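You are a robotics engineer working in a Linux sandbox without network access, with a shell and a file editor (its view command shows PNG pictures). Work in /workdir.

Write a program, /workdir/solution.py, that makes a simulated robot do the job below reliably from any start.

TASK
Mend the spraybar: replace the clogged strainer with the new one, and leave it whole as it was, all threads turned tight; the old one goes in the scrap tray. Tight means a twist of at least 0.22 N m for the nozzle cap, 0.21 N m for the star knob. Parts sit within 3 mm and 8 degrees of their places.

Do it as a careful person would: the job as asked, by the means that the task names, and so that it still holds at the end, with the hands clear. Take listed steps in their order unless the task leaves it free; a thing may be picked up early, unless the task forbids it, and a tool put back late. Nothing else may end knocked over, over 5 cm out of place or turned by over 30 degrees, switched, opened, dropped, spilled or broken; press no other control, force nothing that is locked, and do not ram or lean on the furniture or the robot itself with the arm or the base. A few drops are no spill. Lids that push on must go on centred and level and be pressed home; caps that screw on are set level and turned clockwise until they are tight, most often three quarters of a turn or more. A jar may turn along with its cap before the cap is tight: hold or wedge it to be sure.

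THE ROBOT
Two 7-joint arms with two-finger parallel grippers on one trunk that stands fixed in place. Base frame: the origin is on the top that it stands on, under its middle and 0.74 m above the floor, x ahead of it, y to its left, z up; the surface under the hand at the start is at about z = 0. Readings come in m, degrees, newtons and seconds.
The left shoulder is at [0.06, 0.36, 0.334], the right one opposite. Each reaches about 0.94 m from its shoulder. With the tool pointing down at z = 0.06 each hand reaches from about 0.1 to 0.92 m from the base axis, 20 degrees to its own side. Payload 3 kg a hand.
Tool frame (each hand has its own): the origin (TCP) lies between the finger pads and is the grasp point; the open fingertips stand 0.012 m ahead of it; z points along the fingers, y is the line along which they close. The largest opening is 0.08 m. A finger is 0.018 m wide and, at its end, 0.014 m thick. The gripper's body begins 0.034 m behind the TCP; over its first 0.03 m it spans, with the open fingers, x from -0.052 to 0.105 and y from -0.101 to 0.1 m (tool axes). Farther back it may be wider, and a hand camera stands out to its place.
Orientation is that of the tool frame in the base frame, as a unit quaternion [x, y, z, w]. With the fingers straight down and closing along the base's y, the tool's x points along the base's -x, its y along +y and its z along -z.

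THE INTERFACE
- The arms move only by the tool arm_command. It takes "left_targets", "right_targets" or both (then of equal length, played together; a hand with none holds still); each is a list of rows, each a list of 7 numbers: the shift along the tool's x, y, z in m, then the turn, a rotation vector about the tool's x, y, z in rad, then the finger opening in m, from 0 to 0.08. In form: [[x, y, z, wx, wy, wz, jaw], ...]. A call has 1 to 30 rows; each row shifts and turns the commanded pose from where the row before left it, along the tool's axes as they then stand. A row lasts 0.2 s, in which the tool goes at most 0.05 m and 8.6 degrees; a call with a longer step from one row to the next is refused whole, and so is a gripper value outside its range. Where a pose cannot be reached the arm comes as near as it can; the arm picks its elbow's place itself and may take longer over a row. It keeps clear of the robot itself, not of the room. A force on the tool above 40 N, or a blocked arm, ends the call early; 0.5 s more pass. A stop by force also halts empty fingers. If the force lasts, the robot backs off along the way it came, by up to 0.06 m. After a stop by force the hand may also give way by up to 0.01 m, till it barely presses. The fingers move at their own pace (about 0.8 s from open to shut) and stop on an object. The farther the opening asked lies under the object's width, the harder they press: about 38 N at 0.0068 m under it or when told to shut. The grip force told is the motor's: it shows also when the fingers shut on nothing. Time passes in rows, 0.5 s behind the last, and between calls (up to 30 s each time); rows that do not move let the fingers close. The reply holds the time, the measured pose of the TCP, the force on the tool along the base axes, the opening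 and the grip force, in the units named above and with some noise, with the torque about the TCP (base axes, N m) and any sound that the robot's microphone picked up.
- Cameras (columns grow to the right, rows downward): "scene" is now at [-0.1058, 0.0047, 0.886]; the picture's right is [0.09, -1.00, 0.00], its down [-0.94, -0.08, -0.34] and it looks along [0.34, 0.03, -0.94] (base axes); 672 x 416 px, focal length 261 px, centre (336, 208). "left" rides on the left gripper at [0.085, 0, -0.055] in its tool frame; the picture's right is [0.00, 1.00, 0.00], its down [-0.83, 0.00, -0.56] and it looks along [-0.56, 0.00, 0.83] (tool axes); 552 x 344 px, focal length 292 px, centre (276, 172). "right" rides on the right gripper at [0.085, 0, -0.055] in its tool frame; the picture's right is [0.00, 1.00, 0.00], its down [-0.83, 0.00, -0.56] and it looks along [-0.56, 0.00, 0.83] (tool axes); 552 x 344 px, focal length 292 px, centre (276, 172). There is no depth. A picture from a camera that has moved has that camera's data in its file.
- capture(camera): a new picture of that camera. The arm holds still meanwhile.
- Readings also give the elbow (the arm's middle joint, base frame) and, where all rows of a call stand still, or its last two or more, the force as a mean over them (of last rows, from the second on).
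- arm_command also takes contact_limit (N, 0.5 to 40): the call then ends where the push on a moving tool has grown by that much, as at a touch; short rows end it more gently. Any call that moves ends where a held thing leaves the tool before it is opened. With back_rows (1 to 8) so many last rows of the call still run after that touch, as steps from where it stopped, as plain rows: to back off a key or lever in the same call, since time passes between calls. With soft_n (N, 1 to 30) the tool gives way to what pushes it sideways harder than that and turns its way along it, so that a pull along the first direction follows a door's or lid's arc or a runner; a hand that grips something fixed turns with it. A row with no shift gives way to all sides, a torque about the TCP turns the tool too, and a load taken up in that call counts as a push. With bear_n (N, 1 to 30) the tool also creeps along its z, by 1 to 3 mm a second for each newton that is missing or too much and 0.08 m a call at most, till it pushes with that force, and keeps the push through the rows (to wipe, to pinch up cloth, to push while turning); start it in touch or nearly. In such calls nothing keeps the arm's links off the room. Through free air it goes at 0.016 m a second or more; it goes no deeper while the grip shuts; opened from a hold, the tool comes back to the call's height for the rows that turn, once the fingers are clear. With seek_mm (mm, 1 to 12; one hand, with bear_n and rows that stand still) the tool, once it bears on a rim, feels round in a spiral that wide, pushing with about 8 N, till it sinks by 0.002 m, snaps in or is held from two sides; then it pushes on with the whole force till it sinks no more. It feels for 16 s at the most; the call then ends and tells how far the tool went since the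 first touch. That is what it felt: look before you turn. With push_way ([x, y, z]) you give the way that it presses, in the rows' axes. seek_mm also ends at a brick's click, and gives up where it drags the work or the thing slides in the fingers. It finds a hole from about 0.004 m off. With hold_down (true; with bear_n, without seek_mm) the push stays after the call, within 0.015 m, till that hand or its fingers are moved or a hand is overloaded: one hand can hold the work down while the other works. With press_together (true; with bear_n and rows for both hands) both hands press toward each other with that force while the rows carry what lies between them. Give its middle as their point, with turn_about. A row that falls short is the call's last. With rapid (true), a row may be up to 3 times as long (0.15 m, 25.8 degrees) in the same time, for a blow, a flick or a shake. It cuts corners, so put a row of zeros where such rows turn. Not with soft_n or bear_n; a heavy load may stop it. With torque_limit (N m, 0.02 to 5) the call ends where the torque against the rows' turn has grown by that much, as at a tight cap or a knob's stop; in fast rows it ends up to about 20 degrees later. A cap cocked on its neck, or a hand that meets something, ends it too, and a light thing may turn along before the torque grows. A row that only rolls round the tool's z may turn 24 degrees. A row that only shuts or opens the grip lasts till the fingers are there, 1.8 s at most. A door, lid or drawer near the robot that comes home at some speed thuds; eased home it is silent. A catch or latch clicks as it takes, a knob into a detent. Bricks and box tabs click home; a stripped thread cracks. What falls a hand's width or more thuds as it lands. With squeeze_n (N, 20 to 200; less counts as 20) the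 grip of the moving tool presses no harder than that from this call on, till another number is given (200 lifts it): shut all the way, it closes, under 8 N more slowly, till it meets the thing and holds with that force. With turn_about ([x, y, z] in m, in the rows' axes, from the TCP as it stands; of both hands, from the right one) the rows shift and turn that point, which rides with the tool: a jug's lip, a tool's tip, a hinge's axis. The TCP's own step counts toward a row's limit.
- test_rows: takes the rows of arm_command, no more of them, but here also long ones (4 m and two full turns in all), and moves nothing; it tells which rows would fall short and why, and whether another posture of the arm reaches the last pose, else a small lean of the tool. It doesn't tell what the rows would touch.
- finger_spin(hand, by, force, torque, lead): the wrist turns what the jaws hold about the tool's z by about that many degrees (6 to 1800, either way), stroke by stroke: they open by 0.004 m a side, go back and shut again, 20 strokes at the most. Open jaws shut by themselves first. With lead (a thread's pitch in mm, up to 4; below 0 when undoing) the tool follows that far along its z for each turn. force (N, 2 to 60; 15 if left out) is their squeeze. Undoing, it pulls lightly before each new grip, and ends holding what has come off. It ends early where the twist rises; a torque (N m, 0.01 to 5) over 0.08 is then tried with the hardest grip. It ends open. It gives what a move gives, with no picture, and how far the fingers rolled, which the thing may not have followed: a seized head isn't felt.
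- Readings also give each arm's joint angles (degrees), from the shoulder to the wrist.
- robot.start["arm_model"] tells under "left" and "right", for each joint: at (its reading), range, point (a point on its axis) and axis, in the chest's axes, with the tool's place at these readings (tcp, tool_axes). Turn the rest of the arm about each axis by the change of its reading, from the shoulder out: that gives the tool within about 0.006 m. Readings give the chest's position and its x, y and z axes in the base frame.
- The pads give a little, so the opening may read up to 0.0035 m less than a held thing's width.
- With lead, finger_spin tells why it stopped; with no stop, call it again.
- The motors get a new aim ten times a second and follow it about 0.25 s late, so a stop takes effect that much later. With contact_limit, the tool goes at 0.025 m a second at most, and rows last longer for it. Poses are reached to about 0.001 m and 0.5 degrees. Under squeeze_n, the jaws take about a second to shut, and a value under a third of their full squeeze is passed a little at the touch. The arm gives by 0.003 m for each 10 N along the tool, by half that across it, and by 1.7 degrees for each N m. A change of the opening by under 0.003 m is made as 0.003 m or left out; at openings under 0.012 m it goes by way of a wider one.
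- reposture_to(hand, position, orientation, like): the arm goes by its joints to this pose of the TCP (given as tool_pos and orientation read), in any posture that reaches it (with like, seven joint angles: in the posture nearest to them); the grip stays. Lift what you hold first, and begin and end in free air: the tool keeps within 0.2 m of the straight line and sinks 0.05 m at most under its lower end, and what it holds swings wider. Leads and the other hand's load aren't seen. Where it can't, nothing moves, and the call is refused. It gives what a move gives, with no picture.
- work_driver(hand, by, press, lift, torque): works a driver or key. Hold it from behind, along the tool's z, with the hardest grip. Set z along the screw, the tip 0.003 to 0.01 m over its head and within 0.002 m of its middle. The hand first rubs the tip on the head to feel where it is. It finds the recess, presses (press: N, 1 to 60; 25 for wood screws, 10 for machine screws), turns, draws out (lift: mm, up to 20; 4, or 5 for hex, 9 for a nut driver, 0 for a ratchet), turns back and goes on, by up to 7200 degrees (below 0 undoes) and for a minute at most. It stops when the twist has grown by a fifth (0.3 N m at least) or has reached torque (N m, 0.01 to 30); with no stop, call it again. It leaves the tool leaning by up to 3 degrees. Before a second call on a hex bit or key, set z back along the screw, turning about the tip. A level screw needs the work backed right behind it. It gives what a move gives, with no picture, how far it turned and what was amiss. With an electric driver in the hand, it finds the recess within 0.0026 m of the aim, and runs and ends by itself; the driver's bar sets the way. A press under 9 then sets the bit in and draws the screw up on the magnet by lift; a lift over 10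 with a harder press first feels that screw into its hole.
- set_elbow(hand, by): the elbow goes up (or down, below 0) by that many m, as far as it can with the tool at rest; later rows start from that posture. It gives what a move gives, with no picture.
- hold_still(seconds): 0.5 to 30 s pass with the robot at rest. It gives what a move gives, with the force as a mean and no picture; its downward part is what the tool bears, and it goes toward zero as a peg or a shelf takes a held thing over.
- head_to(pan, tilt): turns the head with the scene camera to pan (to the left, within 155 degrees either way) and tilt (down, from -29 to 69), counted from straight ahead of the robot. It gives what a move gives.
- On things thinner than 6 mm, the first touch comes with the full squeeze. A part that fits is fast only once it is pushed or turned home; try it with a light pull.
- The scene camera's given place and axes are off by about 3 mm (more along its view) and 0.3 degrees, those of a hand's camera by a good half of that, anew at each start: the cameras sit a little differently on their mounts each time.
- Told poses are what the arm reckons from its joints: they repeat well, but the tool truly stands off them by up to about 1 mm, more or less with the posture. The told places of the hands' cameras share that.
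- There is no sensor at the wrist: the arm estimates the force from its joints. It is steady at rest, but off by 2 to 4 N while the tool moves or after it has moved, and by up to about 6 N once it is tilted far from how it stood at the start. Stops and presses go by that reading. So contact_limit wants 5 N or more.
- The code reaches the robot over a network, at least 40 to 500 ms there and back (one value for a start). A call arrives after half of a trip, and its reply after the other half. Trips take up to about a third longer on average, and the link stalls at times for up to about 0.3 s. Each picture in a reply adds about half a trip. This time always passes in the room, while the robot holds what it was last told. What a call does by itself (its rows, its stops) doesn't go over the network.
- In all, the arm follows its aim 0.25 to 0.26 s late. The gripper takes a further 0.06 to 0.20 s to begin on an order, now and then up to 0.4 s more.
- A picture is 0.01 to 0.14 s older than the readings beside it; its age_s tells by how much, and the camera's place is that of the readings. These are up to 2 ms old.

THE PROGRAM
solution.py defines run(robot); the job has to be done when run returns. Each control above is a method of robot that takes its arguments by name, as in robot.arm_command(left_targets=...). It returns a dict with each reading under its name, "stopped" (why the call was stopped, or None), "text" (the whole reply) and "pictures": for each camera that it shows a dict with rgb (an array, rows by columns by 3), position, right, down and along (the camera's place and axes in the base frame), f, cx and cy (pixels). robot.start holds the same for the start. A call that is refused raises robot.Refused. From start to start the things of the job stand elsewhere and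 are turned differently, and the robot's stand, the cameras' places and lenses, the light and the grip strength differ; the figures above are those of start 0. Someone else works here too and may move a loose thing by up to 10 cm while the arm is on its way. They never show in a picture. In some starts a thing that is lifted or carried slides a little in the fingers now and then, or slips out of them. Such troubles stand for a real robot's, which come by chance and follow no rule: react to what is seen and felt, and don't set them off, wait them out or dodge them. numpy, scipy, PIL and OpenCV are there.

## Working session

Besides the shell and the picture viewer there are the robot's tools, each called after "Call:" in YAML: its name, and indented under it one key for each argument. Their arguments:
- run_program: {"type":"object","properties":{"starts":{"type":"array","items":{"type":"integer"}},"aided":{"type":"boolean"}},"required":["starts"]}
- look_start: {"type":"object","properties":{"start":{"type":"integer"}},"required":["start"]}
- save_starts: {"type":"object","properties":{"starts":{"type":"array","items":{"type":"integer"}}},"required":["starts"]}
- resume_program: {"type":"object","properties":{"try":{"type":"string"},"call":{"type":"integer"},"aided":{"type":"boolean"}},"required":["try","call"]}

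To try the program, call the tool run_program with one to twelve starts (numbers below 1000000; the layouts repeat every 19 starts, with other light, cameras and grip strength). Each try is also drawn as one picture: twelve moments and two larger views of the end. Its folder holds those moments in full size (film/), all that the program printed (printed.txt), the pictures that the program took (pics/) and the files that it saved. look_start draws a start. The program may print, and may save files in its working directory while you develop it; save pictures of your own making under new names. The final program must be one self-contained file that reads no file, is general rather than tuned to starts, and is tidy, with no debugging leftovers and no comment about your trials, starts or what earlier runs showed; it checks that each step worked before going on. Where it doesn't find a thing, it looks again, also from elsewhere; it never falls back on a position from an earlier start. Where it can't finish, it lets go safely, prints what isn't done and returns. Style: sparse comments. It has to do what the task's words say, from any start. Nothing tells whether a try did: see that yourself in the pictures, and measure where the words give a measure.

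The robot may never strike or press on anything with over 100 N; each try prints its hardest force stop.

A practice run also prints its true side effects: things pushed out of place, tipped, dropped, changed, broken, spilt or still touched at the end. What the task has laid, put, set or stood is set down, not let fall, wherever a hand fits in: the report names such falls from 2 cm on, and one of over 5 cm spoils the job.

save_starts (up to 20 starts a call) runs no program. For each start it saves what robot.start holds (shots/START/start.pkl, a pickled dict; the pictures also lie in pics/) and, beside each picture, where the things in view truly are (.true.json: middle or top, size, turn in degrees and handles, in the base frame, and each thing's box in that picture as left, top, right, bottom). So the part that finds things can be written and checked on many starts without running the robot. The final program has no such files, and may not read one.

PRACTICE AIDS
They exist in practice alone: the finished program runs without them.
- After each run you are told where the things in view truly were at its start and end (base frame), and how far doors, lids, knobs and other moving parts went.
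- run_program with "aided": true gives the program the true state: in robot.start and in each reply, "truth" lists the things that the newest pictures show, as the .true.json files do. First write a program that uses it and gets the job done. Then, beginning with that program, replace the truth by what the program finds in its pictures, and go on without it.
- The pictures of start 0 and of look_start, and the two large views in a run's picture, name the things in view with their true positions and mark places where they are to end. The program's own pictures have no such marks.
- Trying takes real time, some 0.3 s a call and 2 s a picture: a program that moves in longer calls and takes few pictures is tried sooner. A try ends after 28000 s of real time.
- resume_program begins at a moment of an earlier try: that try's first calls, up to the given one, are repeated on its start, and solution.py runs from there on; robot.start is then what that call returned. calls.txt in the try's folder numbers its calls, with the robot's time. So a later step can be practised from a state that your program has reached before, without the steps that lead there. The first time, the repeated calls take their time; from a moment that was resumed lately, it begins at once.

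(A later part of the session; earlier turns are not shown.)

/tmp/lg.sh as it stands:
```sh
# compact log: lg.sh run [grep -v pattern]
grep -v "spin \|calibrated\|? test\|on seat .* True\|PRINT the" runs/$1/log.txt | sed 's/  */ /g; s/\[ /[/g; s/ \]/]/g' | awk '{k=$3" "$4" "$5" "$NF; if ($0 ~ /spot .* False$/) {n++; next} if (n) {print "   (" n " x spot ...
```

```bash
cd /workdir && cat dev/room.py dev/grip.py dev/arm.py
```

```text
# Points on the gripper's body, its connector, the camera with its strut, and the wrist, in the tool's frame.
ACROSS, BACK = np.linspace(-0.102, 0.102, 22), [-0.049, -0.065, -0.08, -0.095]
HAND = np.vstack([lattice(np.linspace(-0.016, 0.016, 4), ACROSS, [-0.034]),
                  lattice([-0.0235, 0.0235], ACROSS, BACK),
                  lattice([-0.01, 0.01], ACROSS[[0, -1]], BACK),
                  lattice([-0.033, -0.044, -0.054], np.linspace(-0.02, 0.02, 5), BACK),
                  lattice([-0.03, 0.03, 0.04, 0.049], [0.0], [-0.041]),
                  lattice([0.082, 0.093, 0.105], [-0.012, 0, 0.012], [-0.049]),
                  lattice(np.linspace(0.035, 0.112, 7), np.linspace(-0.02, 0.02, 4), [-0.066, -0.09]),
                  lattice([-0.025, 0.025], [-0.09], [-0.11, -0.15]),
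                  *(circle(0.048, z, 12) for z in np.linspace(-0.1, -0.292, 7))])
# How far the forearm's side plate stands out toward the other arm, on its way to the wrist.
FOREARM_PLATE = np.array([0.035, 0.05, 0.06, 0.068])
ROBOT = ('mast', 'left', 'right', 'shoulders')
DETOURS = np.array([[0.1, 0, 0], [0, -0.1, 0], [0, 0.1, 0], [-0.1, 0, 0], [0.1, -0.15, 0], [0.1, 0.15, 0], [0.22, 0, 0]])


def fingers(opening):
    """Points on the fingers, for one opening or for many."""
    one = np.vstack([lattice([-0.009, 0, 0.009], [0.0, 0.014], [0.012, 0.0, -0.012]),
                     lattice([-0.0105, 0.0105], [0.026], [-0.028])])
    one = one + np.multiply.outer(opening, [[0.0, 0.5, 0.0]])
    return np.concatenate([one, one * [1, -1, 1]], -2)


def near(points, prisms, within):
    """For each prism: the points that come that near its footprint, and their level distances from it."""
    x, y, z = np.float32(points.T).copy()
    for prism in prisms:
        axes = prism.axes[:2, :2]
        extent = np.abs(axes) @ prism.half + prism.radius + within
        which = np.flatnonzero(z < prism.top + within)
        for values, middle, half in zip((y, x), prism.middle[1::-1], extent[::-1]):
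            which = which[np.abs(values[which] - middle) < half]
        out = np.maximum(np.abs((points[which, :2] - prism.middle[:2]) @ axes) - prism.half, 0)
        yield prism, which, np.maximum(np.hypot(*out.T) - prism.radius, 0)


def distance(points, prisms, beyond=0.1):
    """From each point to the nearest prism, up to `beyond`."""
    flat = points.reshape(-1, 3)
    nearest = np.full(len(flat), beyond)
    for prism, which, gap in near(flat, prisms, beyond):
        z = flat[which, 2]
        nearest[which] = np.minimum(nearest[which], np.hypot(gap, z - z.clip(prism.bottom, prism.top)))
    return nearest.reshape(points.shape[:-1])


def clearance(p, R, points, prisms):
    """Of points in the tool's frame, at each pose."""
    points = np.broadcast_to(points, (len(p), *points.shape[-2:]))
    chunks = np.array_split(np.arange(len(p)), len(p) // 1000 + 1)
    return np.concatenate([distance(p[k, None] + points[k] @ R[k].transpose(0, 2, 1), prisms, 0.025).min(1) for k in chunks])


class Room:
    """Everything that the arms have to keep clear of."""

    def __init__(self, arms):
        self.things = {'mast': [Prism(np.zeros(3), 0.14, half=(0.058, 0.048)), Prism(np.zeros(3), 1.0, radius=0.033)]}
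        self.shoulders = {}
        for arm in arms:
            hub, parked = arm.chain.shoulder, about_z(-arm.chain.side * PARKED_JOINTS[0])
            self.things[arm.name] = [Prism(hub, 0.16, radius=0.101), Prism(hub, 0.4, radius=0.073)]
            self.shoulders[arm] = Prism(hub, 0.41, parked, (0, 0.075), 0.072, bottom=0.255)
        self.parts = []

    def add_bar(self, origin, axes, opened=None):
        """The bar's frame has x along it, toward the left, and y toward the robot."""
        def prism(x, y, top, half=(0, 0), radius=0.0, bottom=0.0):
            return Prism(origin + axes @ [x, y, 0], top, axes, half, radius, bottom)
        self.things['bar'] = [prism(-0.015, 0, 0.049, (0.228, 0.0127))] + [each for x in STUDS for each in (
            prism(x, 0, 0.05, (0.0125, 0.0345)), prism(x, 0, 0.056, (0, 0.024), 0.007), prism(x, 0, 0.106, radius=0.0065))]
        self.things['necks'] = [prism(x, 0, 0.075, radius=0.0145) for x in NOZZLES]
        self.things['nozzles'] = [prism(x, 0, top, radius=radius) for x in NOZZLES if x != opened
                                  for top, radius in ((0.09, 0.017), (0.102, 0.007))]
        # Behind the bar: stock at the back of the bench, the wall, and the shelf with its brackets.
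        self.things['back'] = [prism(0, -1 - front, top, (2, 1), bottom=bottom) for front, bottom, top in (
            (0.36, 0.0, 0.21), (0.52, 0.0, 2.0), (0.32, 0.66, 2.0), (0.42, 0.57, 2.0))]

    def add_leaflet(self, foot, axes):
        steps = np.linspace(0, 1, 12, endpoint=False)
        self.things['leaflet'] = [Prism(foot + axes[:, 1] * (s * LEAFLET_SLOPE[1] - 0.2) / 2, (s + steps[1]) * LEAFLET_SLOPE[2],
                                        axes, (0.213, (0.2 + s * LEAFLET_SLOPE[1]) / 2)) for s in steps]

    def prisms(self, arm=None, without=()):
        prisms = [prism for name, group in self.things.items() if name not in without for prism in group]
        prisms += [prism for other, prism in self.shoulders.items() if other is not arm and 'shoulders' not in without]
        return prisms + [prism for part in self.parts if part.foot is not None and part not in without for prism in part.solids()]

    def strain(self, arm, p, R, q=None, margin=5.0):
        """A cost for the arm's posture at each pose, infinite where the arm can't go."""
        chain = arm.chain
        q, good = chain.inverse(p, R, q, margin)
        joints, axes = chain.forward(q)[2:]
        forearm = np.linspace(joints[:, 3], joints[:, 5], 8)
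        links = np.concatenate([forearm, [joints[:, 5] + side * axes[:, 5] for side in (-0.015, 0.015)]])
        plate = forearm[-4:] - chain.side * FOREARM_PLATE[:, None, None] * axes[:, 5]
        for points, without in ((links, [arm.name]), (plate, ROBOT)):
            good &= (distance(points, self.prisms(arm, without), 0.07).min(0) > 0.062) & (points[..., 2].min(0) > 0.08)
        slack = np.minimum(q - chain.low, chain.high - q)
        cost = np.maximum(0, 18 - slack).sum(1) / 26 + (np.abs(q[:, 4]) + np.abs(q[:, 2])) / 200
        return np.where(good, cost, np.inf)

    @staticmethod
    def overpass(p, R, points, prisms, floor):
        """Heights for a track of poses that pass over everything, no higher than need be; or None."""
        ends = clearance(p[[0, -1]], R[[0, -1]], points, prisms) - 0.0005
        need = np.minimum(ends[0] + 0.15 * apart(p, p[0]), ends[1] + 0.15 * apart(p, p[-1])).clip(0.001, 0.016)
        placed = p[:, None] * [1, 1, 0] + points @ R.transpose(0, 2, 1)
        flat = placed.reshape(-1, 3)
        z = floor - placed[..., 2].min(1)
        if floor > 0.03:
            z = np.maximum(z, p[[0, -1], 2].min())
        for prism, which, gap in near(flat, [prism for prism in prisms if not prism.bottom], 0.016):
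            which = which[gap < need[which // len(points)]]
            np.maximum.at(z, which // len(points), prism.top + need[which // len(points)] - flat[which, 2])
        z[[0, -1]] = p[[0, -1], 2]
        z = maximum_filter1d(z, 3)
        steps = np.arange(len(z))
        z = (z - 0.025 * np.abs(steps[:, None] - steps)).max(1)
        overhangs = [prism for prism in prisms if prism.bottom]
        clear = distance(placed + z[:, None, None] * UP, overhangs, 0.02).min(1) >= need
        return z if z.max() < 0.37 and clear.all() else None

    def ways(self, arm, p1, R1, points, prisms, floor):
        """Ways to the pose, direct or by a place where there is room to turn; the low and short ones first."""
        q1, p0 = arm.chain.inverse(p1, R1)[0][0], arm.told[0]
        low = max(p0[2], p1[2], 0.16) + 0.02
        detours = [*((p0 + p1) / 2 + DETOURS), *(p0 + DETOURS[:4]), *(p1 + DETOURS[:4])]
        for vias, ceiling in (([None], low), ([None, *detours], np.inf)):
            tracks = []
            for via in vias:
                p, R, seeds = arm.sweep(p1, R1, q1, via)
                z = self.overpass(p, R, points, prisms, floor)
                if z is not None and z.max() < ceiling:
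                    tracks.append((z.max() + len(z) / 2000, np.c_[p[:, :2], z], R, seeds))
            for _, p, R, seeds in sorted(tracks, key=lambda track: track[0]):
                if np.isfinite(self.strain(arm, p, R, seeds, margin=1.0)[1:]).all():
                    yield [*zip(p, R), (p1, R1)]


YAWS = np.arange(0.0, 360.0, 15.0)
PAD = lattice([-0.009, 0.009], [-0.5, 0.5], [-0.009, 0.012])
ROLLS = (0, -12, 12, -24, 24)
LEANS = lattice(np.arange(-45, 61, 0.25), ROLLS)
LEANING = facing(0, LEANS[:, 0]) @ about_x(LEANS[:, 1])
TIPS_BELOW, HAND_BELOW = (-(LEANING[:, 2] @ points.T).min(1) for points in (fingers(0.02), HAND))


class Hold(NamedTuple):
    """A part's foot and axes in the tool's frame."""
    foot: np.ndarray
    axes: np.ndarray

    @property
    def lean(self):
        return np.degrees(np.arccos(np.clip(-self.axes[2, 2], -1, 1)))


def clamped(part, foot, axes, p, R):
    """The hold once the jaws have centred the part between them."""
    foot, axes = R.T @ (foot - p), R.T @ axes
    height = part.kind.height / 2 if abs(axes[1, 2]) > 0.7 else np.mean(part.kind.band)
    return Hold(foot - (foot + height * axes[:, 2]) * [0, 1, 0], axes)


def grips(part, tight):
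    """Poses of the tool for gripping the part, the opening to come with, and a cost for each.

    The tight ones, for cramped places, are also skewed, off centre, shallow or from end to end."""
    kind, axis = part.kind, part.axes[:, 2]
    base = heading(part.axes[:, 0] if part.standing else axis)
    tilts = (0, -8, 8, -15, 15) if part.mounted else (0, -8, 8, -15, 15, -21, 25, -27, 35, 45)
    if kind.length:
        options = lattice([0, 180], [0], [0], *((np.linspace(-0.15, 0.15, 61), (0.008, 0.012)) if tight else ([0], [0.008])))
    elif tight:
        options = lattice(np.arange(0, 360, 5), (*tilts, -35, 53, 60), ROLLS, (0, -0.006, 0.006), (0.005, 0.009))
    else:
        options = lattice(YAWS if part.standing else [0, 180], tilts, [0], [0], [0.008 if part.standing else 0.004])
    yaw, tilt, roll, offset, depth = options.T
    R = part.axes @ facing(yaw) if kind.length else facing(base + yaw, tilt) @ about_x(roll)
    skew = np.abs(R[:, :, 1] @ axis)
    endwise = (skew > 0.93) & (roll == 0)
    width = np.where(endwise, kind.height, kind.width)
    p = part.foot + np.where(endwise, kind.height / 2, kind.grip - 0.008)[:, None] * axis
    p = p - R[:, :, 2] * depth[:, None] - R[:, :, 0] * offset[:, None]

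    pads = PAD * np.stack([np.ones(len(p)), width, np.ones(len(p))], 1)[:, None] @ R.transpose(0, 2, 1)
    if axis[2] > -0.9:
        p += np.outer(np.maximum(0, kind.lowest - ((p - part.foot)[:, None] + pads).dot(axis).min(1)) * ~endwise, axis)
    jaw = width + (0.007 if tight else 0.012) + 0.016 * np.where(endwise, np.sqrt(1 - skew.clip(0, 1) ** 2), skew)
    floor = part.foot[2] - part.rise(part.axes) + 0.002
    p[:, 2] = np.maximum(p[:, 2], floor - (fingers(jaw) @ R[:, 2, :, None]).min((1, 2)))

    cost = 1.6 * np.abs(np.sin(np.radians(tilt))) + np.abs(roll) / 12 + 4 * np.where(endwise, 1, skew)
    if kind.length:
        return p, R, jaw, cost + 30 * np.abs(offset) + 500 * (depth - 0.008)
    bite = np.where(endwise, 1.0, bitten(part, p, R))
    good = (endwise | (skew < 0.43)) & (bite > 0.3)
    return p[good], R[good], jaw[good], (cost + 3 * (1 - bite) + 100 * np.abs(offset))[good]


def bitten(part, p, R):
    """The share of the part's band that the worse placed of the two pads covers."""
    axis = part.axes[:, 2]
    across = R[:, :, 1] - np.outer(R[:, :, 1] @ axis, axis)
    band = part.foot + np.outer(np.linspace(*part.kind.band, 12), axis)
    shares = []
    for side in (-0.5, 0.5):
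        x, _, z = ((band + (side * part.kind.width * across - p)[:, None]) @ R).transpose(2, 0, 1)
        shares.append(((np.abs(x) < 0.0075) & (np.abs(z - 0.001) < 0.0107)).mean(1))
    return np.minimum(*shares)


def touches(part):
    """Poses and openings of the tool that have the lowest fingertip on the part's top, and a cost for each."""
    yaw, tilt, roll, jaw, side = lattice(np.arange(0, 360, 5), (0, -12, 12, -24, 24, 40), ROLLS, (0, 0.025, 0.05, 0.08), (-1, 1)).T
    R, points = facing(yaw, tilt) @ about_x(roll), fingers(jaw)
    heights = (points * R[:, None, 2]).sum(2)
    lowest = (heights < heights.min(1, keepdims=True) + 0.0005) & (points[..., 1] * side[:, None] >= 0)
    good = lowest.any(1)
    touch = (points * lowest[..., None]).sum(1)[good] / lowest[good].sum(1, keepdims=True)
    p = np.r_[part.middle[:2], part.prism().top] - (R[good] @ touch[..., None])[..., 0]
    return p, R[good], jaw[good], (np.abs(tilt) / 30 + np.abs(roll) / 15)[good]


def rests(part, hold, level):
    """(Cost, tool axes at no yaw, height of the TCP) for each way to put a part so held down on that level."""
    axes = LEANING @ hold.axes
    slopes = np.degrees(np.arcsin(axes[:, 2, 2].clip(-1, 1)))
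    z = level + part.rise(axes) - LEANING[:, 2] @ hold.foot
    gap = np.maximum(0, np.maximum(level + TIPS_BELOW, 0.005 + HAND_BELOW) - z)
    for slope in part.kind.slopes if level <= TRAY_FLOOR else (90,):
        miss = np.abs(slopes - slope) / part.kind.steady
        cost = 2.6 * miss + (90 - slope) / 6 + 700 * gap + np.abs(LEANS) @ [1 / 50, 1 / 12]
        cost[(miss > 1) | (gap > 0.006)] = np.inf
        k = cost.argmin()
        if np.isfinite(cost[k]):
            yield cost[k], LEANING[k], z[k] + gap[k]


CAMERA_AT = np.array([0.085, 0.0, -0.055])
CAMERA_ALONG = unit([-0.561, 0.0, 0.828])
HOVER = 0.035
READY_JOINTS = [25.0, -35.0, 0.0, 150.0, 0.0, 65.0, -20.0]
PARKED_JOINTS = [15.0, -20.0, -90.0, 120.0, -22.0, 75.0, -45.0]


class Trouble(Exception):
    """A step that did not work."""


class Arm:
    """One arm: its readings and the pose that it was last told."""

    def __init__(self, robot, name):
        self.robot, self.name = robot, name
        self.chain = Chain(robot.start, name)
        self.ready = [v[0] for v in self.chain.forward(READY_JOINTS)[:2]]
        self.note(robot.start)
        self.told = self.p, self.R
        self.jaw = self.opening
        self.gain = self.mount = None
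        self.knocks = 0

    def note(self, reply):
        def read(key):
            return np.array(reply[f'{self.name}_{key}'])
        self.reply = reply
        self.p, self.R = read('tool_pos'), Rotation.from_quat(read('orientation')).as_matrix()
        self.force, self.torque, self.q = read('wrist_force'), read('wrist_torque'), read('joint angles')
        self.opening, self.squeeze = float(read('opening')), float(read('finger_force'))
        return reply

    @property
    def yaw(self):
        return heading([self.R[1, 1], -self.R[0, 1]])

    @property
    def back(self):
        """Upward along the faces of the jaws."""
        across = self.told[1][:, 1]
        return unit(UP - across[2] * across)

    def rows(self, poses, step):
        p0, R0 = self.told
        rows = []
        for p, R in poses:
            spin = turn_of(R0.T @ R)
            sinking = min(p0[2], 0.2) - p[2]
            count = int(max(np.linalg.norm(p - p0) / step, sinking / 0.013, np.linalg.norm(spin) / np.radians(8.3))) + 1
            for k in range(count):
                shift = (R0 @ turn(spin * k / count)).T @ (p - p0) / count
                rows.append([float(v) for v in (*shift, *(spin / count), self.jaw)])
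            p0, R0 = p, R
        return rows

    def can_follow(self, poses):
        """Asks the robot whether the poses are all in reach and clear of its own body."""
        poses = [poses[k] for k in np.unique(np.linspace(0, len(poses) - 1, 30).round().astype(int))]
        rows = [[float(v) for v in (*(R0.T @ (p - p0)), *turn_of(R0.T @ R), self.jaw)]
                for (p0, R0), (p, R) in zip([self.told, *poses], poses)]
        try:
            return 'fall short' not in self.robot.test_rows(**{f'{self.name}_targets': rows})['text']
        except self.robot.Refused:
            return False

    def follow(self, poses, step=0.045, jaw=None, rest=0, **options):
        """Runs through the poses; tells whether the last one was reached without a stop."""
        if jaw is not None:
            self.jaw = float(np.clip(jaw, 0.0, 0.08))
        rows = self.rows(poses, step) + [[0.0] * 6 + [self.jaw]] * rest
        for k in range(0, len(rows), 30):
            reply = self.note(self.robot.arm_command(**{f'{self.name}_targets': rows[k:k + 30]}, **options))
            if reply['stopped'] or 'out of reach' in reply['text']:
                self.told = self.p, self.R
                self.knocks += 'passed its limit' in reply['text']
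                return False
        self.told = poses[-1]
        return True

    def move(self, p, R=None, **options):
        return self.follow([(np.array(p, float), self.told[1] if R is None else R)], **options)

    def shift(self, by, **options):
        return self.move(self.told[0] + by, **options)

    def withdraw(self):
        return self.follow([(self.told[0] + HOVER / 2 * (self.back + k * UP), self.told[1]) for k in (0, 1)], step=0.012)

    def settle(self, p, R, within=0.0004):
        """Moves through free air to the pose and takes out what is left of the error."""
        reached = self.move(p, R, step=0.02)
        for _ in range(3):
            if not reached or max(np.linalg.norm(self.p - p), 0.12 * np.linalg.norm(turn_of(self.R.T @ R))) < within:
                break
            self.told = self.p, self.R
            reached = self.move(p, R)
        return reached

    def posture(self, joints):
        p, R = (v[0] for v in self.chain.forward(joints)[:2])
        self.note(self.robot.reposture_to(hand=self.name, position=p.tolist(), like=list(joints),
                                          orientation=Rotation.from_matrix(R).as_quat().tolist()))
        self.told = (self.p, self.R) if self.reply['stopped'] else (p, R)

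    def spin(self, **options):
        reply = self.note(self.robot.finger_spin(hand=self.name, **options))
        self.told = self.p, self.R
        self.jaw = 0.0 if self.squeeze > 5 else self.opening
        return reply

    def look(self):
        picture = self.robot.capture(camera=self.name)['pictures'][self.name]
        view = View(picture, self.gain, np.zeros(6) if self.mount is None else self.mount)
        self.gain = view.gain
        return view

    def sweep(self, p1, R1, q1, via=None):
        """Poses along arcs round the shoulder, rolling the way that the last joint allows; with a via, only there."""
        (p0, R0), hub = self.told, self.chain.shoulder
        swing = self.chain.bearing(p1)[0] - self.chain.bearing(p0)[0]
        roll = self.chain.side * (q1[6] - self.q[6]) + swing
        change = R1 @ R0.T
        roll += wrap(heading([change[0, 0] + change[1, 1], change[1, 0] - change[0, 1]]) - roll)
        lean = turn_of(R0.T @ about_z(-roll) @ R1)
        stops = [(p0, 0), (p1, 1)] if via is None else [(p0, 0), (via, 0), (via, 1), (p1, 1)]
        keys = np.array([[apart(p, hub), self.chain.bearing(p)[0], share] for p, share in stops])
        track = [keys[:1]]
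        for a, b in zip(keys, keys[1:]):
            r, bearing, share = np.abs(b - a)
            degrees = bearing + share * (abs(roll - swing) + np.degrees(np.linalg.norm(lean)))
            count = int(max(np.hypot(r, np.radians(bearing) * b[0]) / 0.025, degrees / 8.0)) + 1
            track.append(np.linspace(a, b, count + 1)[1:])
        r, bearing, share = np.vstack(track).T
        p = hub + r[:, None] * about_z(bearing)[:, :, 0]
        p[[0, -1]] = p0, p1
        R = about_z(bearing - bearing[0] + share * (roll - swing)) @ R0 @ turn(share[:, None] * lean)
        return p, R, self.q + share[:, None] * (q1 - self.q)
```

```bash
cd /workdir && cat dev/kin.py dev/view.py dev/log.py
```

```text
from contextlib import suppress
from dataclasses import dataclass, replace
from functools import partial
from itertools import combinations, islice, permutations
from typing import NamedTuple

import cv2
import numpy as np
from scipy.ndimage import maximum_filter1d
from scipy.optimize import least_squares
from scipy.spatial.transform import Rotation

UP = np.array([0.0, 0.0, 1.0])


def unit(v):
    return np.asarray(v, float) / np.linalg.norm(v)


def turn(vector):
    return Rotation.from_rotvec(vector).as_matrix()


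def turn_of(matrix):
    return Rotation.from_matrix(matrix).as_rotvec()


def about_z(degrees):
    return turn(np.multiply.outer(np.radians(degrees), UP))


def about_x(degrees):
    return turn(np.multiply.outer(np.radians(degrees), [1.0, 0.0, 0.0]))


def about_y(degrees):
    return turn(np.multiply.outer(np.radians(degrees), [0.0, 1.0, 0.0]))


def heading(vector):
    return np.degrees(np.arctan2(vector[1], vector[0]))


def apart(a, b):
    """The level distance between points."""
    return np.linalg.norm((np.asarray(a) - b)[..., :2], axis=-1)


def facing(yaw, tilt=0.0):
    """Tool axes: fingers down, the camera looking toward yaw; tilt > 0 swings the camera up."""
    return about_z(yaw) @ np.diag([-1.0, 1.0, -1.0]) @ about_y(tilt)


def swing(a, b):
    """The angle between orientations, in degrees."""
    return np.degrees(np.linalg.norm(turn_of(a @ b.T), axis=-1))


def wrap(degrees):
    return (degrees + 180.0) % 360.0 - 180.0


class Chain:
    """Forward and inverse kinematics of one arm, for many poses at once; angles in degrees."""

    def __init__(self, start, name):
        model = start['arm_model'][name]
        chest, axes = np.array(start['chest position']), np.array(start['chest axes'])
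        self.side = 1 if name == 'left' else -1
        self.at = np.array(model['at'])
        self.low, self.high = np.array(model['range']).T
        self.points = chest + np.array(model['point']) @ axes
        self.axes = np.array([unit(a) for a in np.array(model['axis']) @ axes])
        self.tcp = chest + np.array(model['tcp']) @ axes
        self.tool = Rotation.from_matrix((np.array(model['tool_axes']) @ axes).T).as_matrix()
        self.shoulder = self.points[0]

    def forward(self, q):
        q = np.radians(np.atleast_2d(q) - self.at)
        R, t = np.tile(np.eye(3), (len(q), 1, 1)), np.zeros((len(q), 3))
        points, axes = [], []
        for k in range(7):
            points.append(t + R @ self.points[k])
            axes.append(R @ self.axes[k])
            R = R @ turn(q[:, k:k + 1] * self.axes[k])
            t = points[-1] - R @ self.points[k]
        return t + R @ self.tcp, R @ self.tool, np.stack(points, 1), np.stack(axes, 1)

    def bearing(self, p):
        d = np.atleast_2d(p) - self.shoulder
        return np.degrees(np.arctan2(d[:, 1], d[:, 0]))

    def seed(self, p, R):
        """The plain elbow-up posture nearest to each pose."""
        bearing = self.bearing(p)
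        yaw = np.degrees(np.arctan2(-R[:, 0, 1], R[:, 1, 1]))
        middle = (self.low[6] + self.high[6]) / 2
        q = np.tile([0.0, 20.0, 0.0, 120.0, 0.0, 40.0, 0.0], (len(bearing), 1))
        q[:, 0] = -self.side * bearing
        q[:, 6] = middle + wrap(self.side * (yaw - bearing) - middle)
        return q

    def inverse(self, p, R, q=None, margin=5.0):
        """Joint angles for each pose, and whether they reach it."""
        p, R = np.atleast_2d(p), np.reshape(R, (-1, 3, 3))
        q = self.seed(p, R) if q is None else np.array(np.broadcast_to(q, (len(p), 7)), float)
        low, high = self.low + margin, self.high - margin
        high[2] = max(50.0, np.abs(q[:, 2]).max() + 5)
        low[2] = -high[2]
        weight = np.ones((len(p), 7))
        for _ in range(40):
            at, axes_now, points, axes = self.forward(q)
            miss = np.hstack([p - at, 0.3 * turn_of(R @ axes_now.transpose(0, 2, 1))])
            good = np.linalg.norm(miss, axis=1) < 5e-4
            if good.all():
                break
            J = np.concatenate([np.cross(axes, at[:, None] - points), 0.3 * axes], 2) * weight[..., None]
            gain = np.linalg.solve(J.transpose(0, 2, 1) @ J + 2e-4 * np.eye(6), miss[..., None])
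            step = np.degrees((J @ gain)[..., 0]) * weight
            q += step / np.maximum(1.0, np.abs(step).max(1, keepdims=True) / 15.0)
            weight = np.where((q < low) | (q > high), 0.2, np.minimum(1.0, weight * 1.3))
            q = np.clip(q, low, high)
        return q, good


# Hue range in degrees and least saturation, after balancing on the grey bench.
COLOURS = {
    'red': (-14, 9, 0.40),
    'orange': (9, 27, 0.62),
    'wood': (14, 33, 0.24),
    'brown': (12, 38, 0.16),
    'gold': (33, 66, 0.27),
    'blue': (200, 238, 0.33),
}


class View:
    """One picture with its camera; `mount` corrects the camera's told place and turn."""

    def __init__(self, picture, gain=None, mount=np.zeros(6)):
        rgb = np.asarray(picture['rgb'], np.float32)
        self.gain = self.balance(rgb) if gain is None else gain
        self.rgb = cv2.GaussianBlur(rgb, (0, 0), 0.7) * np.float32(self.gain / 255)
        self.hue, _, self.value = cv2.split(cv2.cvtColor(self.rgb, cv2.COLOR_RGB2HSV))
        self.white = self.rgb.min(2)
        self.saturation = (self.value - self.white) / (self.value + 0.03)
        self.f = picture['f']
        self.centre = np.array([picture['cx'], picture['cy']]) - 0.5
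        self.told_at = np.array(picture['position'], float)
        self.told_axes = Rotation.from_matrix(
            np.array([picture['right'], picture['down'], picture['along']]).T).as_matrix()
        self.remount(mount)

    @staticmethod
    def balance(rgb):
        pixels = rgb[::3, ::3].reshape(-1, 3) + 1.0
        pixels = pixels[(pixels.min(1) > 30) & (pixels.max(1) < 235)]
        ratios = np.log(pixels / pixels[:, 1:2])
        grey = np.median(ratios, 0)
        for _ in range(3):
            grey = np.median(ratios[np.abs(ratios - grey).max(1) < 0.08], 0)
        return np.exp(-grey)

    def remount(self, mount):
        self.at = self.told_at + self.told_axes @ mount[:3]
        self.axes = self.told_axes @ turn(mount[3:])

    def project(self, points):
        seen = (np.asarray(points) - self.at) @ self.axes
        return self.centre + self.f * seen[..., :2] / np.maximum(seen[..., 2:], 1e-3)

    def on_level(self, pixels, z):
        flat = (np.asarray(pixels, float) - self.centre) / self.f
        rays = np.concatenate([flat, np.ones_like(flat[..., :1])], -1) @ self.axes.T
        return self.at + rays * (z - self.at[2]) / np.minimum(rays[..., 2:], -1e-3)

    def inside(self, pixels, border=2):
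        return ((pixels >= border) & (pixels <= np.array(self.hue.shape[::-1]) - 1 - border)).all(-1)

    @staticmethod
    def lookup(image, pixels):
        grid = np.float32(pixels.clip(-9, 9999)).reshape(len(pixels), -1, 2)
        values = cv2.remap(image, grid, None, cv2.INTER_LINEAR, borderMode=cv2.BORDER_REPLICATE)
        return values.reshape(pixels.shape[:-1] + image.shape[2:])

    def mask(self, colour):
        low, high, least = COLOURS[colour]
        mask = ((self.hue - low) % 360 < high - low) & (self.saturation > least)
        chroma = (self.value - self.white) * mask
        return mask & (chroma > 0.42 * cv2.dilate(chroma, np.ones((5, 5), np.uint8)))

    def masks(self, colour):
        if colour in COLOURS:
            return [self.mask(colour)]
        around = cv2.medianBlur(np.uint8(255 * self.value.clip(0, 1)), 151) / 255
        dull = (self.saturation < 0.3) | (self.value < 0.3 * around)
        return [(self.value < share * around) & dull for share in (0.5, 0.62, 0.74)]

    def patches(self, colour, window=True, least=12):
        """Outlines of the patches of a colour, as pixels."""
        closed = (cv2.morphologyEx(np.uint8(mask & window), cv2.MORPH_CLOSE, np.ones((3, 3), np.uint8)) for mask in self.masks(colour))
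        return [outline[:, 0].astype(float) for mask in closed
                for outline in cv2.findContours(mask, cv2.RETR_EXTERNAL, cv2.CHAIN_APPROX_NONE)[0] if cv2.contourArea(outline) >= least]


import pickle, sys, time, traceback, os, re
np.set_printoptions(precision=4, suppress=True, linewidth=250)
_LOG = open('log.txt', 'w')
_print = print
def print(*a, **kw):
    _print(*a, **kw)
    if 'file' not in kw: _log('PRINT', *a)
_S = dict(job=None, calls=0, drop=None, keep=True)
_TRUE = {'right knob': 'star knob', 'left knob': 'star knob', 'guard': 'nozzle guard', 'cap': 'nozzle cap', 'tip': 'brass tip',
         'clogged strainer': 'clogged strainer', 'new strainer': 'new strainer', 'tray': 'scrap tray', 'block': 'strainer block'}
def _log(*a):
    print('[%d %4.0f]' % (_S['calls'], max(arm.reply['t'] for arm in _S['job'].arms)), *a, file=_LOG, flush=True)
def _truth(part, middle):
    c = [t for t in _S.get('truth') or [] if t['name'] == _TRUE[part.name] and 'centre' in t]
    return min(c, key=lambda t: np.linalg.norm(t['centre'] - middle), default=None)
def _cmp(part, foot, axes):
    m = foot + axes[:, 2] * part.kind.height / 2; t = _truth(part, m)
    lean = '%.0f' % np.degrees(np.arccos(np.clip(axes[2, 2], -1, 1)))
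    return 'lean ' + lean if t is None else 'err %s lean %s/%s' % (((t['centre'] - m) * 1e3).round(1), lean, t['tilt'])
class _Robot:
    def __init__(self, robot): self._r = robot; self.start = robot.start; self.Refused = robot.Refused
    def __getattr__(self, name):
        def call(**kw):
            job = _S['job']
            if name == 'arm_command' and _S['drop'] is not None and job.held and sys._getframe(2).f_code.co_name == 'go':
                key = job.arm.name + '_targets'; rows = kw[key]
                if len(rows) > 5:
                    k = max(2, int(_S['drop'] * len(rows))); _S['drop'] = None
                    self._r.arm_command(**{key: rows[:k] + [[0.0] * 6 + [job.arm.opening + 0.01]] * 2}); _S['calls'] += 1
                    r = self._r.arm_command(**{key: [[0.0] * 7]}); _S['calls'] += 1
                    _log('DROPPED', job.held.name, np.array(r[job.arm.name + '_tool_pos']))
                    return dict(r, stopped='dropped')
            r = getattr(self._r, name)(**kw); _S['calls'] += 1
            if name == 'capture':
                arm = job.arms[kw['camera'] == 'left']; _S['truth'] = r.get('truth')
                why = sys._getframe(2).f_code.co_name
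                r['state'] = dict(q=arm.q, p=arm.p, R=arm.R, opening=arm.opening, gain=arm.gain, mount=arm.mount, held=job.held and job.held.name, hold=job.hold and tuple(job.hold),
                                  parts={q.name: (q.foot, q.axes, q.mounted, q.seat) for q in job.room.parts}, bar=(job.bar, job.bar_axes))
                pickle.dump(r, open('s%03d_%s.pkl' % (_S['calls'], why), 'wb'))
            elif name == 'test_rows':
                if 'fall short' in r['text']: _log('   ? test', r['text'][r['text'].find('('):][:110])
            else:
                odd = [l[:90] for l in r['text'].split('\n') if not l.startswith(('t:', 'left_', 'right_', 'chest', 'head pan', 'left joints', 'right joints', 'stops so far', 'hardest press', 'strokes'))]
                if name == 'finger_spin': _log('   spin', kw['by'], 'z %.4f -> %.4f' % (job.arm.p[2], r[kw['hand'] + '_tool_pos'][2]), odd)
                elif odd and not (sys._getframe(3).f_code.co_name == 'lower' and 'as much as was asked' in odd[0] and len(odd) == 1):
                    _log('   !', sys._getframe(2).f_code.co_name, sys._getframe(3).f_code.co_name, odd)
            return r
        return call
def _wrap(name, after):
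    inner = getattr(Job, name)
    def outer(self, *a, **kw):
        out = inner(self, *a, **kw); after(self, out, *a, **kw); return out
    outer.__name__ = name
    setattr(Job, name, outer)
def _pose(arm): return '%s %s yaw %.0f tilt %.0f roll %.0f' % (arm.name[0], arm.p.round(3), heading([arm.R[1, 1], -arm.R[0, 1]]), np.degrees(np.arcsin(arm.R[2, 0])), np.degrees(np.arcsin(arm.R[2, 1])))
_wrap('spot', lambda s, out, part, views, within=0: (out or part not in (s.tray, s.block)) and _log('spot', part.name, out, *((part.foot.round(3), _cmp(part, part.foot, part.axes) if len(views) == 1 else '') if out else ())))
_wrap('spot_guard', lambda s, out, *a: _log('spot_guard', out, *((s.guard.foot.round(3), 'yaw %.1f' % heading(s.guard.axes[:, 0]), _cmp(s.guard, s.guard.foot, s.guard.axes)) if out else ())))
_gg = gauge_guard
def gauge_guard(views, edges, foot, axes):
    r = _gg(views, edges, foot, axes); _log('gauge', len(views), foot.round(3), '-> %.2f' % r[0], r[1].round(3), r[2][2].round(3), _cmp(_S['job'].guard, *r[1:])); return r
_wrap('spot_on_seat', lambda s, out, part, view: _log('on seat', part.name, out, *(('dz %.1f' % ((part.foot[2] - part.seat[2]) * 1e3), _cmp(part, part.foot, part.axes)) if out else ())))
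_wrap('look_at_hold', lambda s, out, *a: _log('hold', s.held.name, _pose(s.arm), 'op %.4f dz %.1f' % (s.arm.opening, (s.hold.foot[2] - s.held.kind.grip) * 1e3), _cmp(s.held, *s.held_pose())))
_wrap('calibrate', lambda s, out, knob: _log('calibrated', s.arm.name, s.arm.mount is not None and (s.arm.mount[:3] * 1e3).round(1), knob.seat))
_wrap('hover', lambda s, out, part, *a: _log('hover', part.name, out and (_pose(s.arm), 'jaw %.3f' % out[2], 'TIGHT' * out[3], 'relay' * (not out[4]))))
_wrap('lower', lambda s, out, part, *a: abs(out) > 0.002 and _log('lowered', part.name, 'short by %.1f' % (out * 1e3)))
_wrap('turn_over', lambda s, out, part: _log('TURNED OVER', not part.overturned, _pose(s.arm), s.arm.opening))
_wrap('drag', lambda s, out, part: _log('DRAG', part.name, out))
_wrap('seat', lambda s, out, part: out or _log('SEAT FAILED', part.name))
_wrap('tighten', lambda s, out, part: _log('tight', part.name, out))
def _state(job):
    P = lambda x: None if x is None else tuple(x)
    return dict(parts=[{k: (v.name if k == 'finder' and v else v) for k, v in q.__dict__.items() if k in ('foot', 'axes', 'mounted', 'seat', 'finder', 'overturned')} for q in job.room.parts],
                things={k: [tuple(p) for p in v] for k, v in job.room.things.items()}, bar=job.bar, bar_axes=job.bar_axes, bare=job.bare, arm=job.arm and job.arm.name,
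                arms=[(a.gain, a.mount, a.jaw) for a in job.arms], calls=_S['calls'])
def _restore(job, st):
    arm = {a.name: a for a in job.arms}
    for q, d in zip(job.room.parts, st['parts']): q.__dict__.update(d); q.finder = arm.get(d['finder'])
    job.room.things = {k: [Prism(*p) for p in v] for k, v in st['things'].items()}
    job.bar, job.bar_axes, job.bare, job.arm = st['bar'], st['bar_axes'], st['bare'], arm[st['arm']]
    for a, (a.gain, a.mount, a.jaw) in zip(job.arms, st['arms']): pass
    _S['calls'] = st['calls']
_steps = Job.steps
def _dev_steps(job):
    steps, first = _steps(job), 0
    if RESUME:
        _restore(job, pickle.load(open('/workdir/runs/%s/step%d.st' % RESUME, 'rb'))); first = RESUME[1]
    def do(k, name, f):
        pickle.dump(_state(job), open('step%d.st' % k, 'wb')); _log('== STEP', k, name)
        if DROP and job.rng.random() < DROP.get(k, 0): _S['drop'] = job.rng.uniform(0.15, 0.95)
        f(); _S['drop'] = None
    return PLAN(job, [(name, partial(do, k, name, f)) for k, (name, f) in enumerate(steps)][first:])
Job.steps = _dev_steps
RESUME, DROP, PLAN = None, None, lambda job, steps: steps
_run = run
def run(robot):
    init = Job.__init__
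    def keep(self, r):
        _S['job'] = self; init(self, r); self.rng = np.random.default_rng(int(abs(np.sum(r.start['pictures']['scene']['position'])) * 1e6) if 'scene' in r.start['pictures'] else 0)
    Job.__init__ = keep
    t = time.process_time()
    try: _run(_Robot(robot))
    except Exception as e: traceback.print_exc(file=_LOG); print('CRASH', repr(e))
    _log('cpu %.0f s' % (time.process_time() - t))
```

```bash
cd /tmp && ls *.py *.sh *.pkl 2>/dev/null; cat cap3.py; echo ------; cat cap4.py; echo ------; cat cap5.py; echo -----; cat data.py; echo ----; cat st.py; echo ---; cat reg.py
```

```text
c1.py
cap2.py
cap3.py
cap4.pkl
cap4.py
cap5.py
capset.pkl
capset.py
crop.py
data.py
draw.py
ed.py
g.py
g2.py
g3.py
g5.py
g6.py
g7.py
g8.py
g9.py
h.py
h1.py
i1.py
i2.py
i3.py
i4.py
job_022.py
k1.py
k2.py
k3.py
k4.py
knob3.py
knob4.py
lg.sh
m.py
o.py
odd.sh
probe.py
reg.py
res.sh
rings.py
st.py
sum.py
t.py
t1.py
t2.py
t3.py
t4.py
t5.py
t6.py
t7.py
t8.py
v.py
where.py
z.py
exec(open('/tmp/data.py').read())
import collections
rows=pickle.load(open('/tmp/capset.pkl','rb')); n=collections.Counter()
for f,tilt,c,d,px in rows:
    r,s,view=load(f); part=Part('cap',CAP,c*[1,1,0])
    m,foot,axes=find_resting(view,part,0.1,[],[])
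    res='miss' if m>=1.2 else 'ok' if abs(np.degrees(np.arccos(axes[2,2].clip(-1,1)))-tilt)<15 and np.linalg.norm(c-foot-axes[:,2]*.015)<.005 else 'wrong'
    n[(tilt>90,d>.2,res)]+=1
    if res!='ok': print(res,f,tilt,round(d,2),px.round(),round(m,2),axes is not None and axes[2,2].round(2))
print(n)
------
exec(open('/tmp/data.py').read())
import collections
rows=[]
for f in sorted(glob.glob('runs/02[4-9]*/s*_*.pkl')+glob.glob('runs/0[34]*/s*_*.pkl')):
    if not f.endswith(('_take.pkl','_set_down.pkl','_view_of.pkl')): continue
    r=pickle.load(open(f,'rb')); s=r.get('state')
    if not s or s.get('held')=='cap': continue
    for t in r.get('truth') or []:
        if t['name']=='nozzle cap' and 'centre' in t and t['centre'][2]<0.02:
            pic=list(r['pictures'].values())[0]; c=np.array(t['centre'])
            v=(c-pic['position'])@np.array([pic['right'],pic['down'],pic['along']]).T; px=v[:2]/v[2]*pic['f']+[pic['cx'],pic['cy']]; d=np.linalg.norm(v)
            if 90<px[0]<460 and 25<px[1]<245 and d<.4: rows.append((f,t['tilt'],c,d,px))
pickle.dump(rows,open('/tmp/capset.pkl','wb'))
print(collections.Counter((('up' if r[1]<20 else 'inv' if r[1]>160 else 'side'),'near' if r[3]<0.2 else 'far') for r in rows))
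def ring_score(view,foot,axes,r,z):
    e=ring_edge(r,z); g=lattice(*[np.arange(-2,3)*.0005]*2,[0])@axes.T
    t,n=edge_match(view,foot+g,np.tile(axes,(len(g),1,1)),e,1.5,signed=False); return (t/24).max()
out=[]
for f,tilt,c,d,px in rows:
    if tilt<20 and d<.2 and int(px[0])%3: continue
    r,s,view=load(f); part=Part('cap',CAP,c*[1,1,0])
    patch=patch_at(view,part,c*[1,1,0],np.eye(3),.008)
    if patch is None: continue
    fits=sorted(resting_fits(view,patch,part,c,0.0),key=lambda x:x[0]); uniq=[]
    for x in fits:
        if x[0]<1.6 and all(x[2][:,2]@u[2][:,2]<.9 for u in uniq): uniq.append(x)
    L=[]
    for m,foot,axes in uniq:
        match,f2,_=refine(view,part,foot,axes,np.eye(3),[.001,.001,.001,0],2)
        front=unit(view.at-foot-.015*axes[:,2])@axes[:,2]; z=.03*(front>0)
        own,other=(ring_score(view,foot,axes,q,z) for q in ((.007,.0127) if front>0 else (.0127,.007)))
        L.append((m,match,own,other,abs(front),np.degrees(np.arccos(axes[2,2].clip(-1,1))),np.linalg.norm(c-foot-.015*axes[:,2])*1e3))
    out.append((f,tilt,d,np.array(L)))
pickle.dump(out,open('/tmp/cap4.pkl','wb'))
------
import pickle,numpy as np,collections
np.set_printoptions(precision=2,suppress=True)
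out=pickle.load(open('/tmp/cap4.pkl','rb'))
def right(tilt,L):
    ok=np.abs(L[:,5]-tilt)<15
    return np.where(ok,L[:,6],99).argmin() if ok.any() else -1
for name,rule in dict(plain=lambda L:L[:,0]-1.2*L[:,1],heavy=lambda L:L[:,0]-3*L[:,1],ring=lambda L:L[:,0]-1.2*L[:,1]-1.0*(L[:,2]-L[:,3])*(L[:,4]>.25),own=lambda L:L[:,0]-1.2*L[:,1]-1.5*L[:,2]).items():
    n=collections.Counter()
    for f,tilt,d,L in out:
        if not len(L): continue
        k=right(tilt,L); s=rule(L); good=s.argmin()==k
        n[('up' if tilt<20 else 'inv' if tilt>160 else 'side')+('N' if d<.2 else 'F')+('' if good else ' BAD')]+=1
    print(name,sorted(n.items()))
for f,tilt,d,L in [o for o in out if o[1]==90][::4]+[o for o in out if o[1]==180][::14]: print(f[5:],tilt,round(d,2)); print(L)
-----
import sys,glob,pickle; sys.path.insert(0,'/workdir/dev')
from lib import *
np.set_printoptions(precision=2,suppress=True,linewidth=200)
TRUE={'right knob': 'star knob', 'left knob': 'star knob', 'guard': 'nozzle guard', 'cap': 'nozzle cap', 'tip': 'brass tip','clogged strainer': 'clogged strainer', 'new strainer': 'new strainer'}
KINDS={'right knob':KNOB,'left knob':KNOB,'guard':GUARD,'cap':CAP,'tip':TIP,'clogged strainer':CLOGGED,'new strainer':STRAINER}
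def load(f):
    r=pickle.load(open(f,'rb')); s=r['state']; pic=list(r['pictures'].values())[0]
    return r,s,View(pic,s['gain'],np.zeros(6) if s['mount'] is None else s['mount'])
def true_of(r,name,near):
    c=[t for t in r.get('truth') or [] if t['name']==TRUE[name] and 'centre' in t]
    return min(c,key=lambda t:np.linalg.norm(t['centre']-near),default=None)
----
import sys; sys.path.insert(0,'/workdir/dev')
from fake import *
def restore(run,k,layout_start):
    r=Fake(layout_start); j=Dry(r); r.job=j; j.robot=r; j.verbose=2; j.n=layout_start
    st=pickle.load(open(f'/workdir/runs/{run}/step{k}.st','rb')); arm={a.name:a for a in j.arms}
    for q,d in zip(j.room.parts,st['parts']): q.__dict__.update(d); q.finder=arm.get(d['finder'])
    j.room.things={k:[Prism(*p) for p in v] for k,v in st['things'].items()}
    j.bar,j.bar_axes,j.bare,j.arm=st['bar'],st['bar_axes'],st['bare'],arm[st['arm']]
    for a in j.arms: a.mount=np.zeros(6); a.posture(READY_JOINTS if a is j.arm else PARKED_JOINTS)
    return j
def at_shot(j,f):
    r=pickle.load(open(f,'rb')); s=r['state']; name=list(r['pictures'])[0]; a=j.arms[name=='left']; j.arm=a
    for q in j.room.parts: q.foot,q.axes,q.mounted,q.seat=s['parts'][q.name]
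    j.robot.put(name,s['p'],s['R'],s.get('q',a.chain.inverse(s['p'],s['R'])[0][0])); j.robot.state[name+'_opening']=j.robot.width=s['opening']; a.note(dict(j.robot.state)); a.told=a.p,a.R
    j.held=next((q for q in j.room.parts if q.name==s['held']),None); j.hold=s['hold'] and Hold(*s['hold']); a.jaw=0 if j.held else a.opening
    return r
---
exec(open('/tmp/data.py').read())
import time
rows={}
for f in sorted(glob.glob('runs/02[456]_start*/s*_take.pkl')+glob.glob('runs/02[456]_start*/s*_set_down.pkl')):
    r,s,v=load(f)
    if not r.get('truth'): continue
    c=[(np.linalg.norm((q[0]-s['p'])[:2]),n) for n,q in s['parts'].items() if q[0] is not None and not q[2] and n in KINDS and n!='guard']
    if not c or min(c)[0]>0.04: continue
    n=min(c)[1]; P=Part(n,KINDS[n]); P.foot,P.axes=s['parts'][n][:2]
    t=true_of(r,n,P.middle)
    mf,ft,ax=find_resting(v,P,0.1,[],[])
    if t is None or np.linalg.norm(t['centre']-P.middle)>0.1:
        if mf<1.2: print('ghost',f,n,mf)
        continue
    if mf>=1.2: print('miss',f,n,round(mf,2),t['centre'],t['tilt']); continue
    e=(np.array(t['centre'])-ft-ax[:,2]*P.kind.height/2)*1e3; lean=np.degrees(np.arccos(ax[2,2].clip(-1,1)))
    if abs(lean-t['tilt'])>15 or np.linalg.norm(e)>3.5: print('wrong',f,n,round(mf,2),e,round(lean),t['tilt'])
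    else: rows.setdefault(n,[]).append((mf,np.hypot(*e[:2])))
for n,q in rows.items(): print(n,len(q),np.percentile(q,[50,90,100],axis=0).T.ravel())
```

```bash
cd /workdir && sh /tmp/lg.sh 040 230 | head -120; ls runs | tail -20
```

```text
034_start7
034_start9
035_start17
035_start9
036_start9
037_start9
038_start200
038_start205
038_start212
038_start213
038_start214
038_start215
038_start216
038_start217
038_start218
038_start219
038_start220
038_start221
039_start216
040_start216grep: runs/040/log.txt: No such file or directory
```

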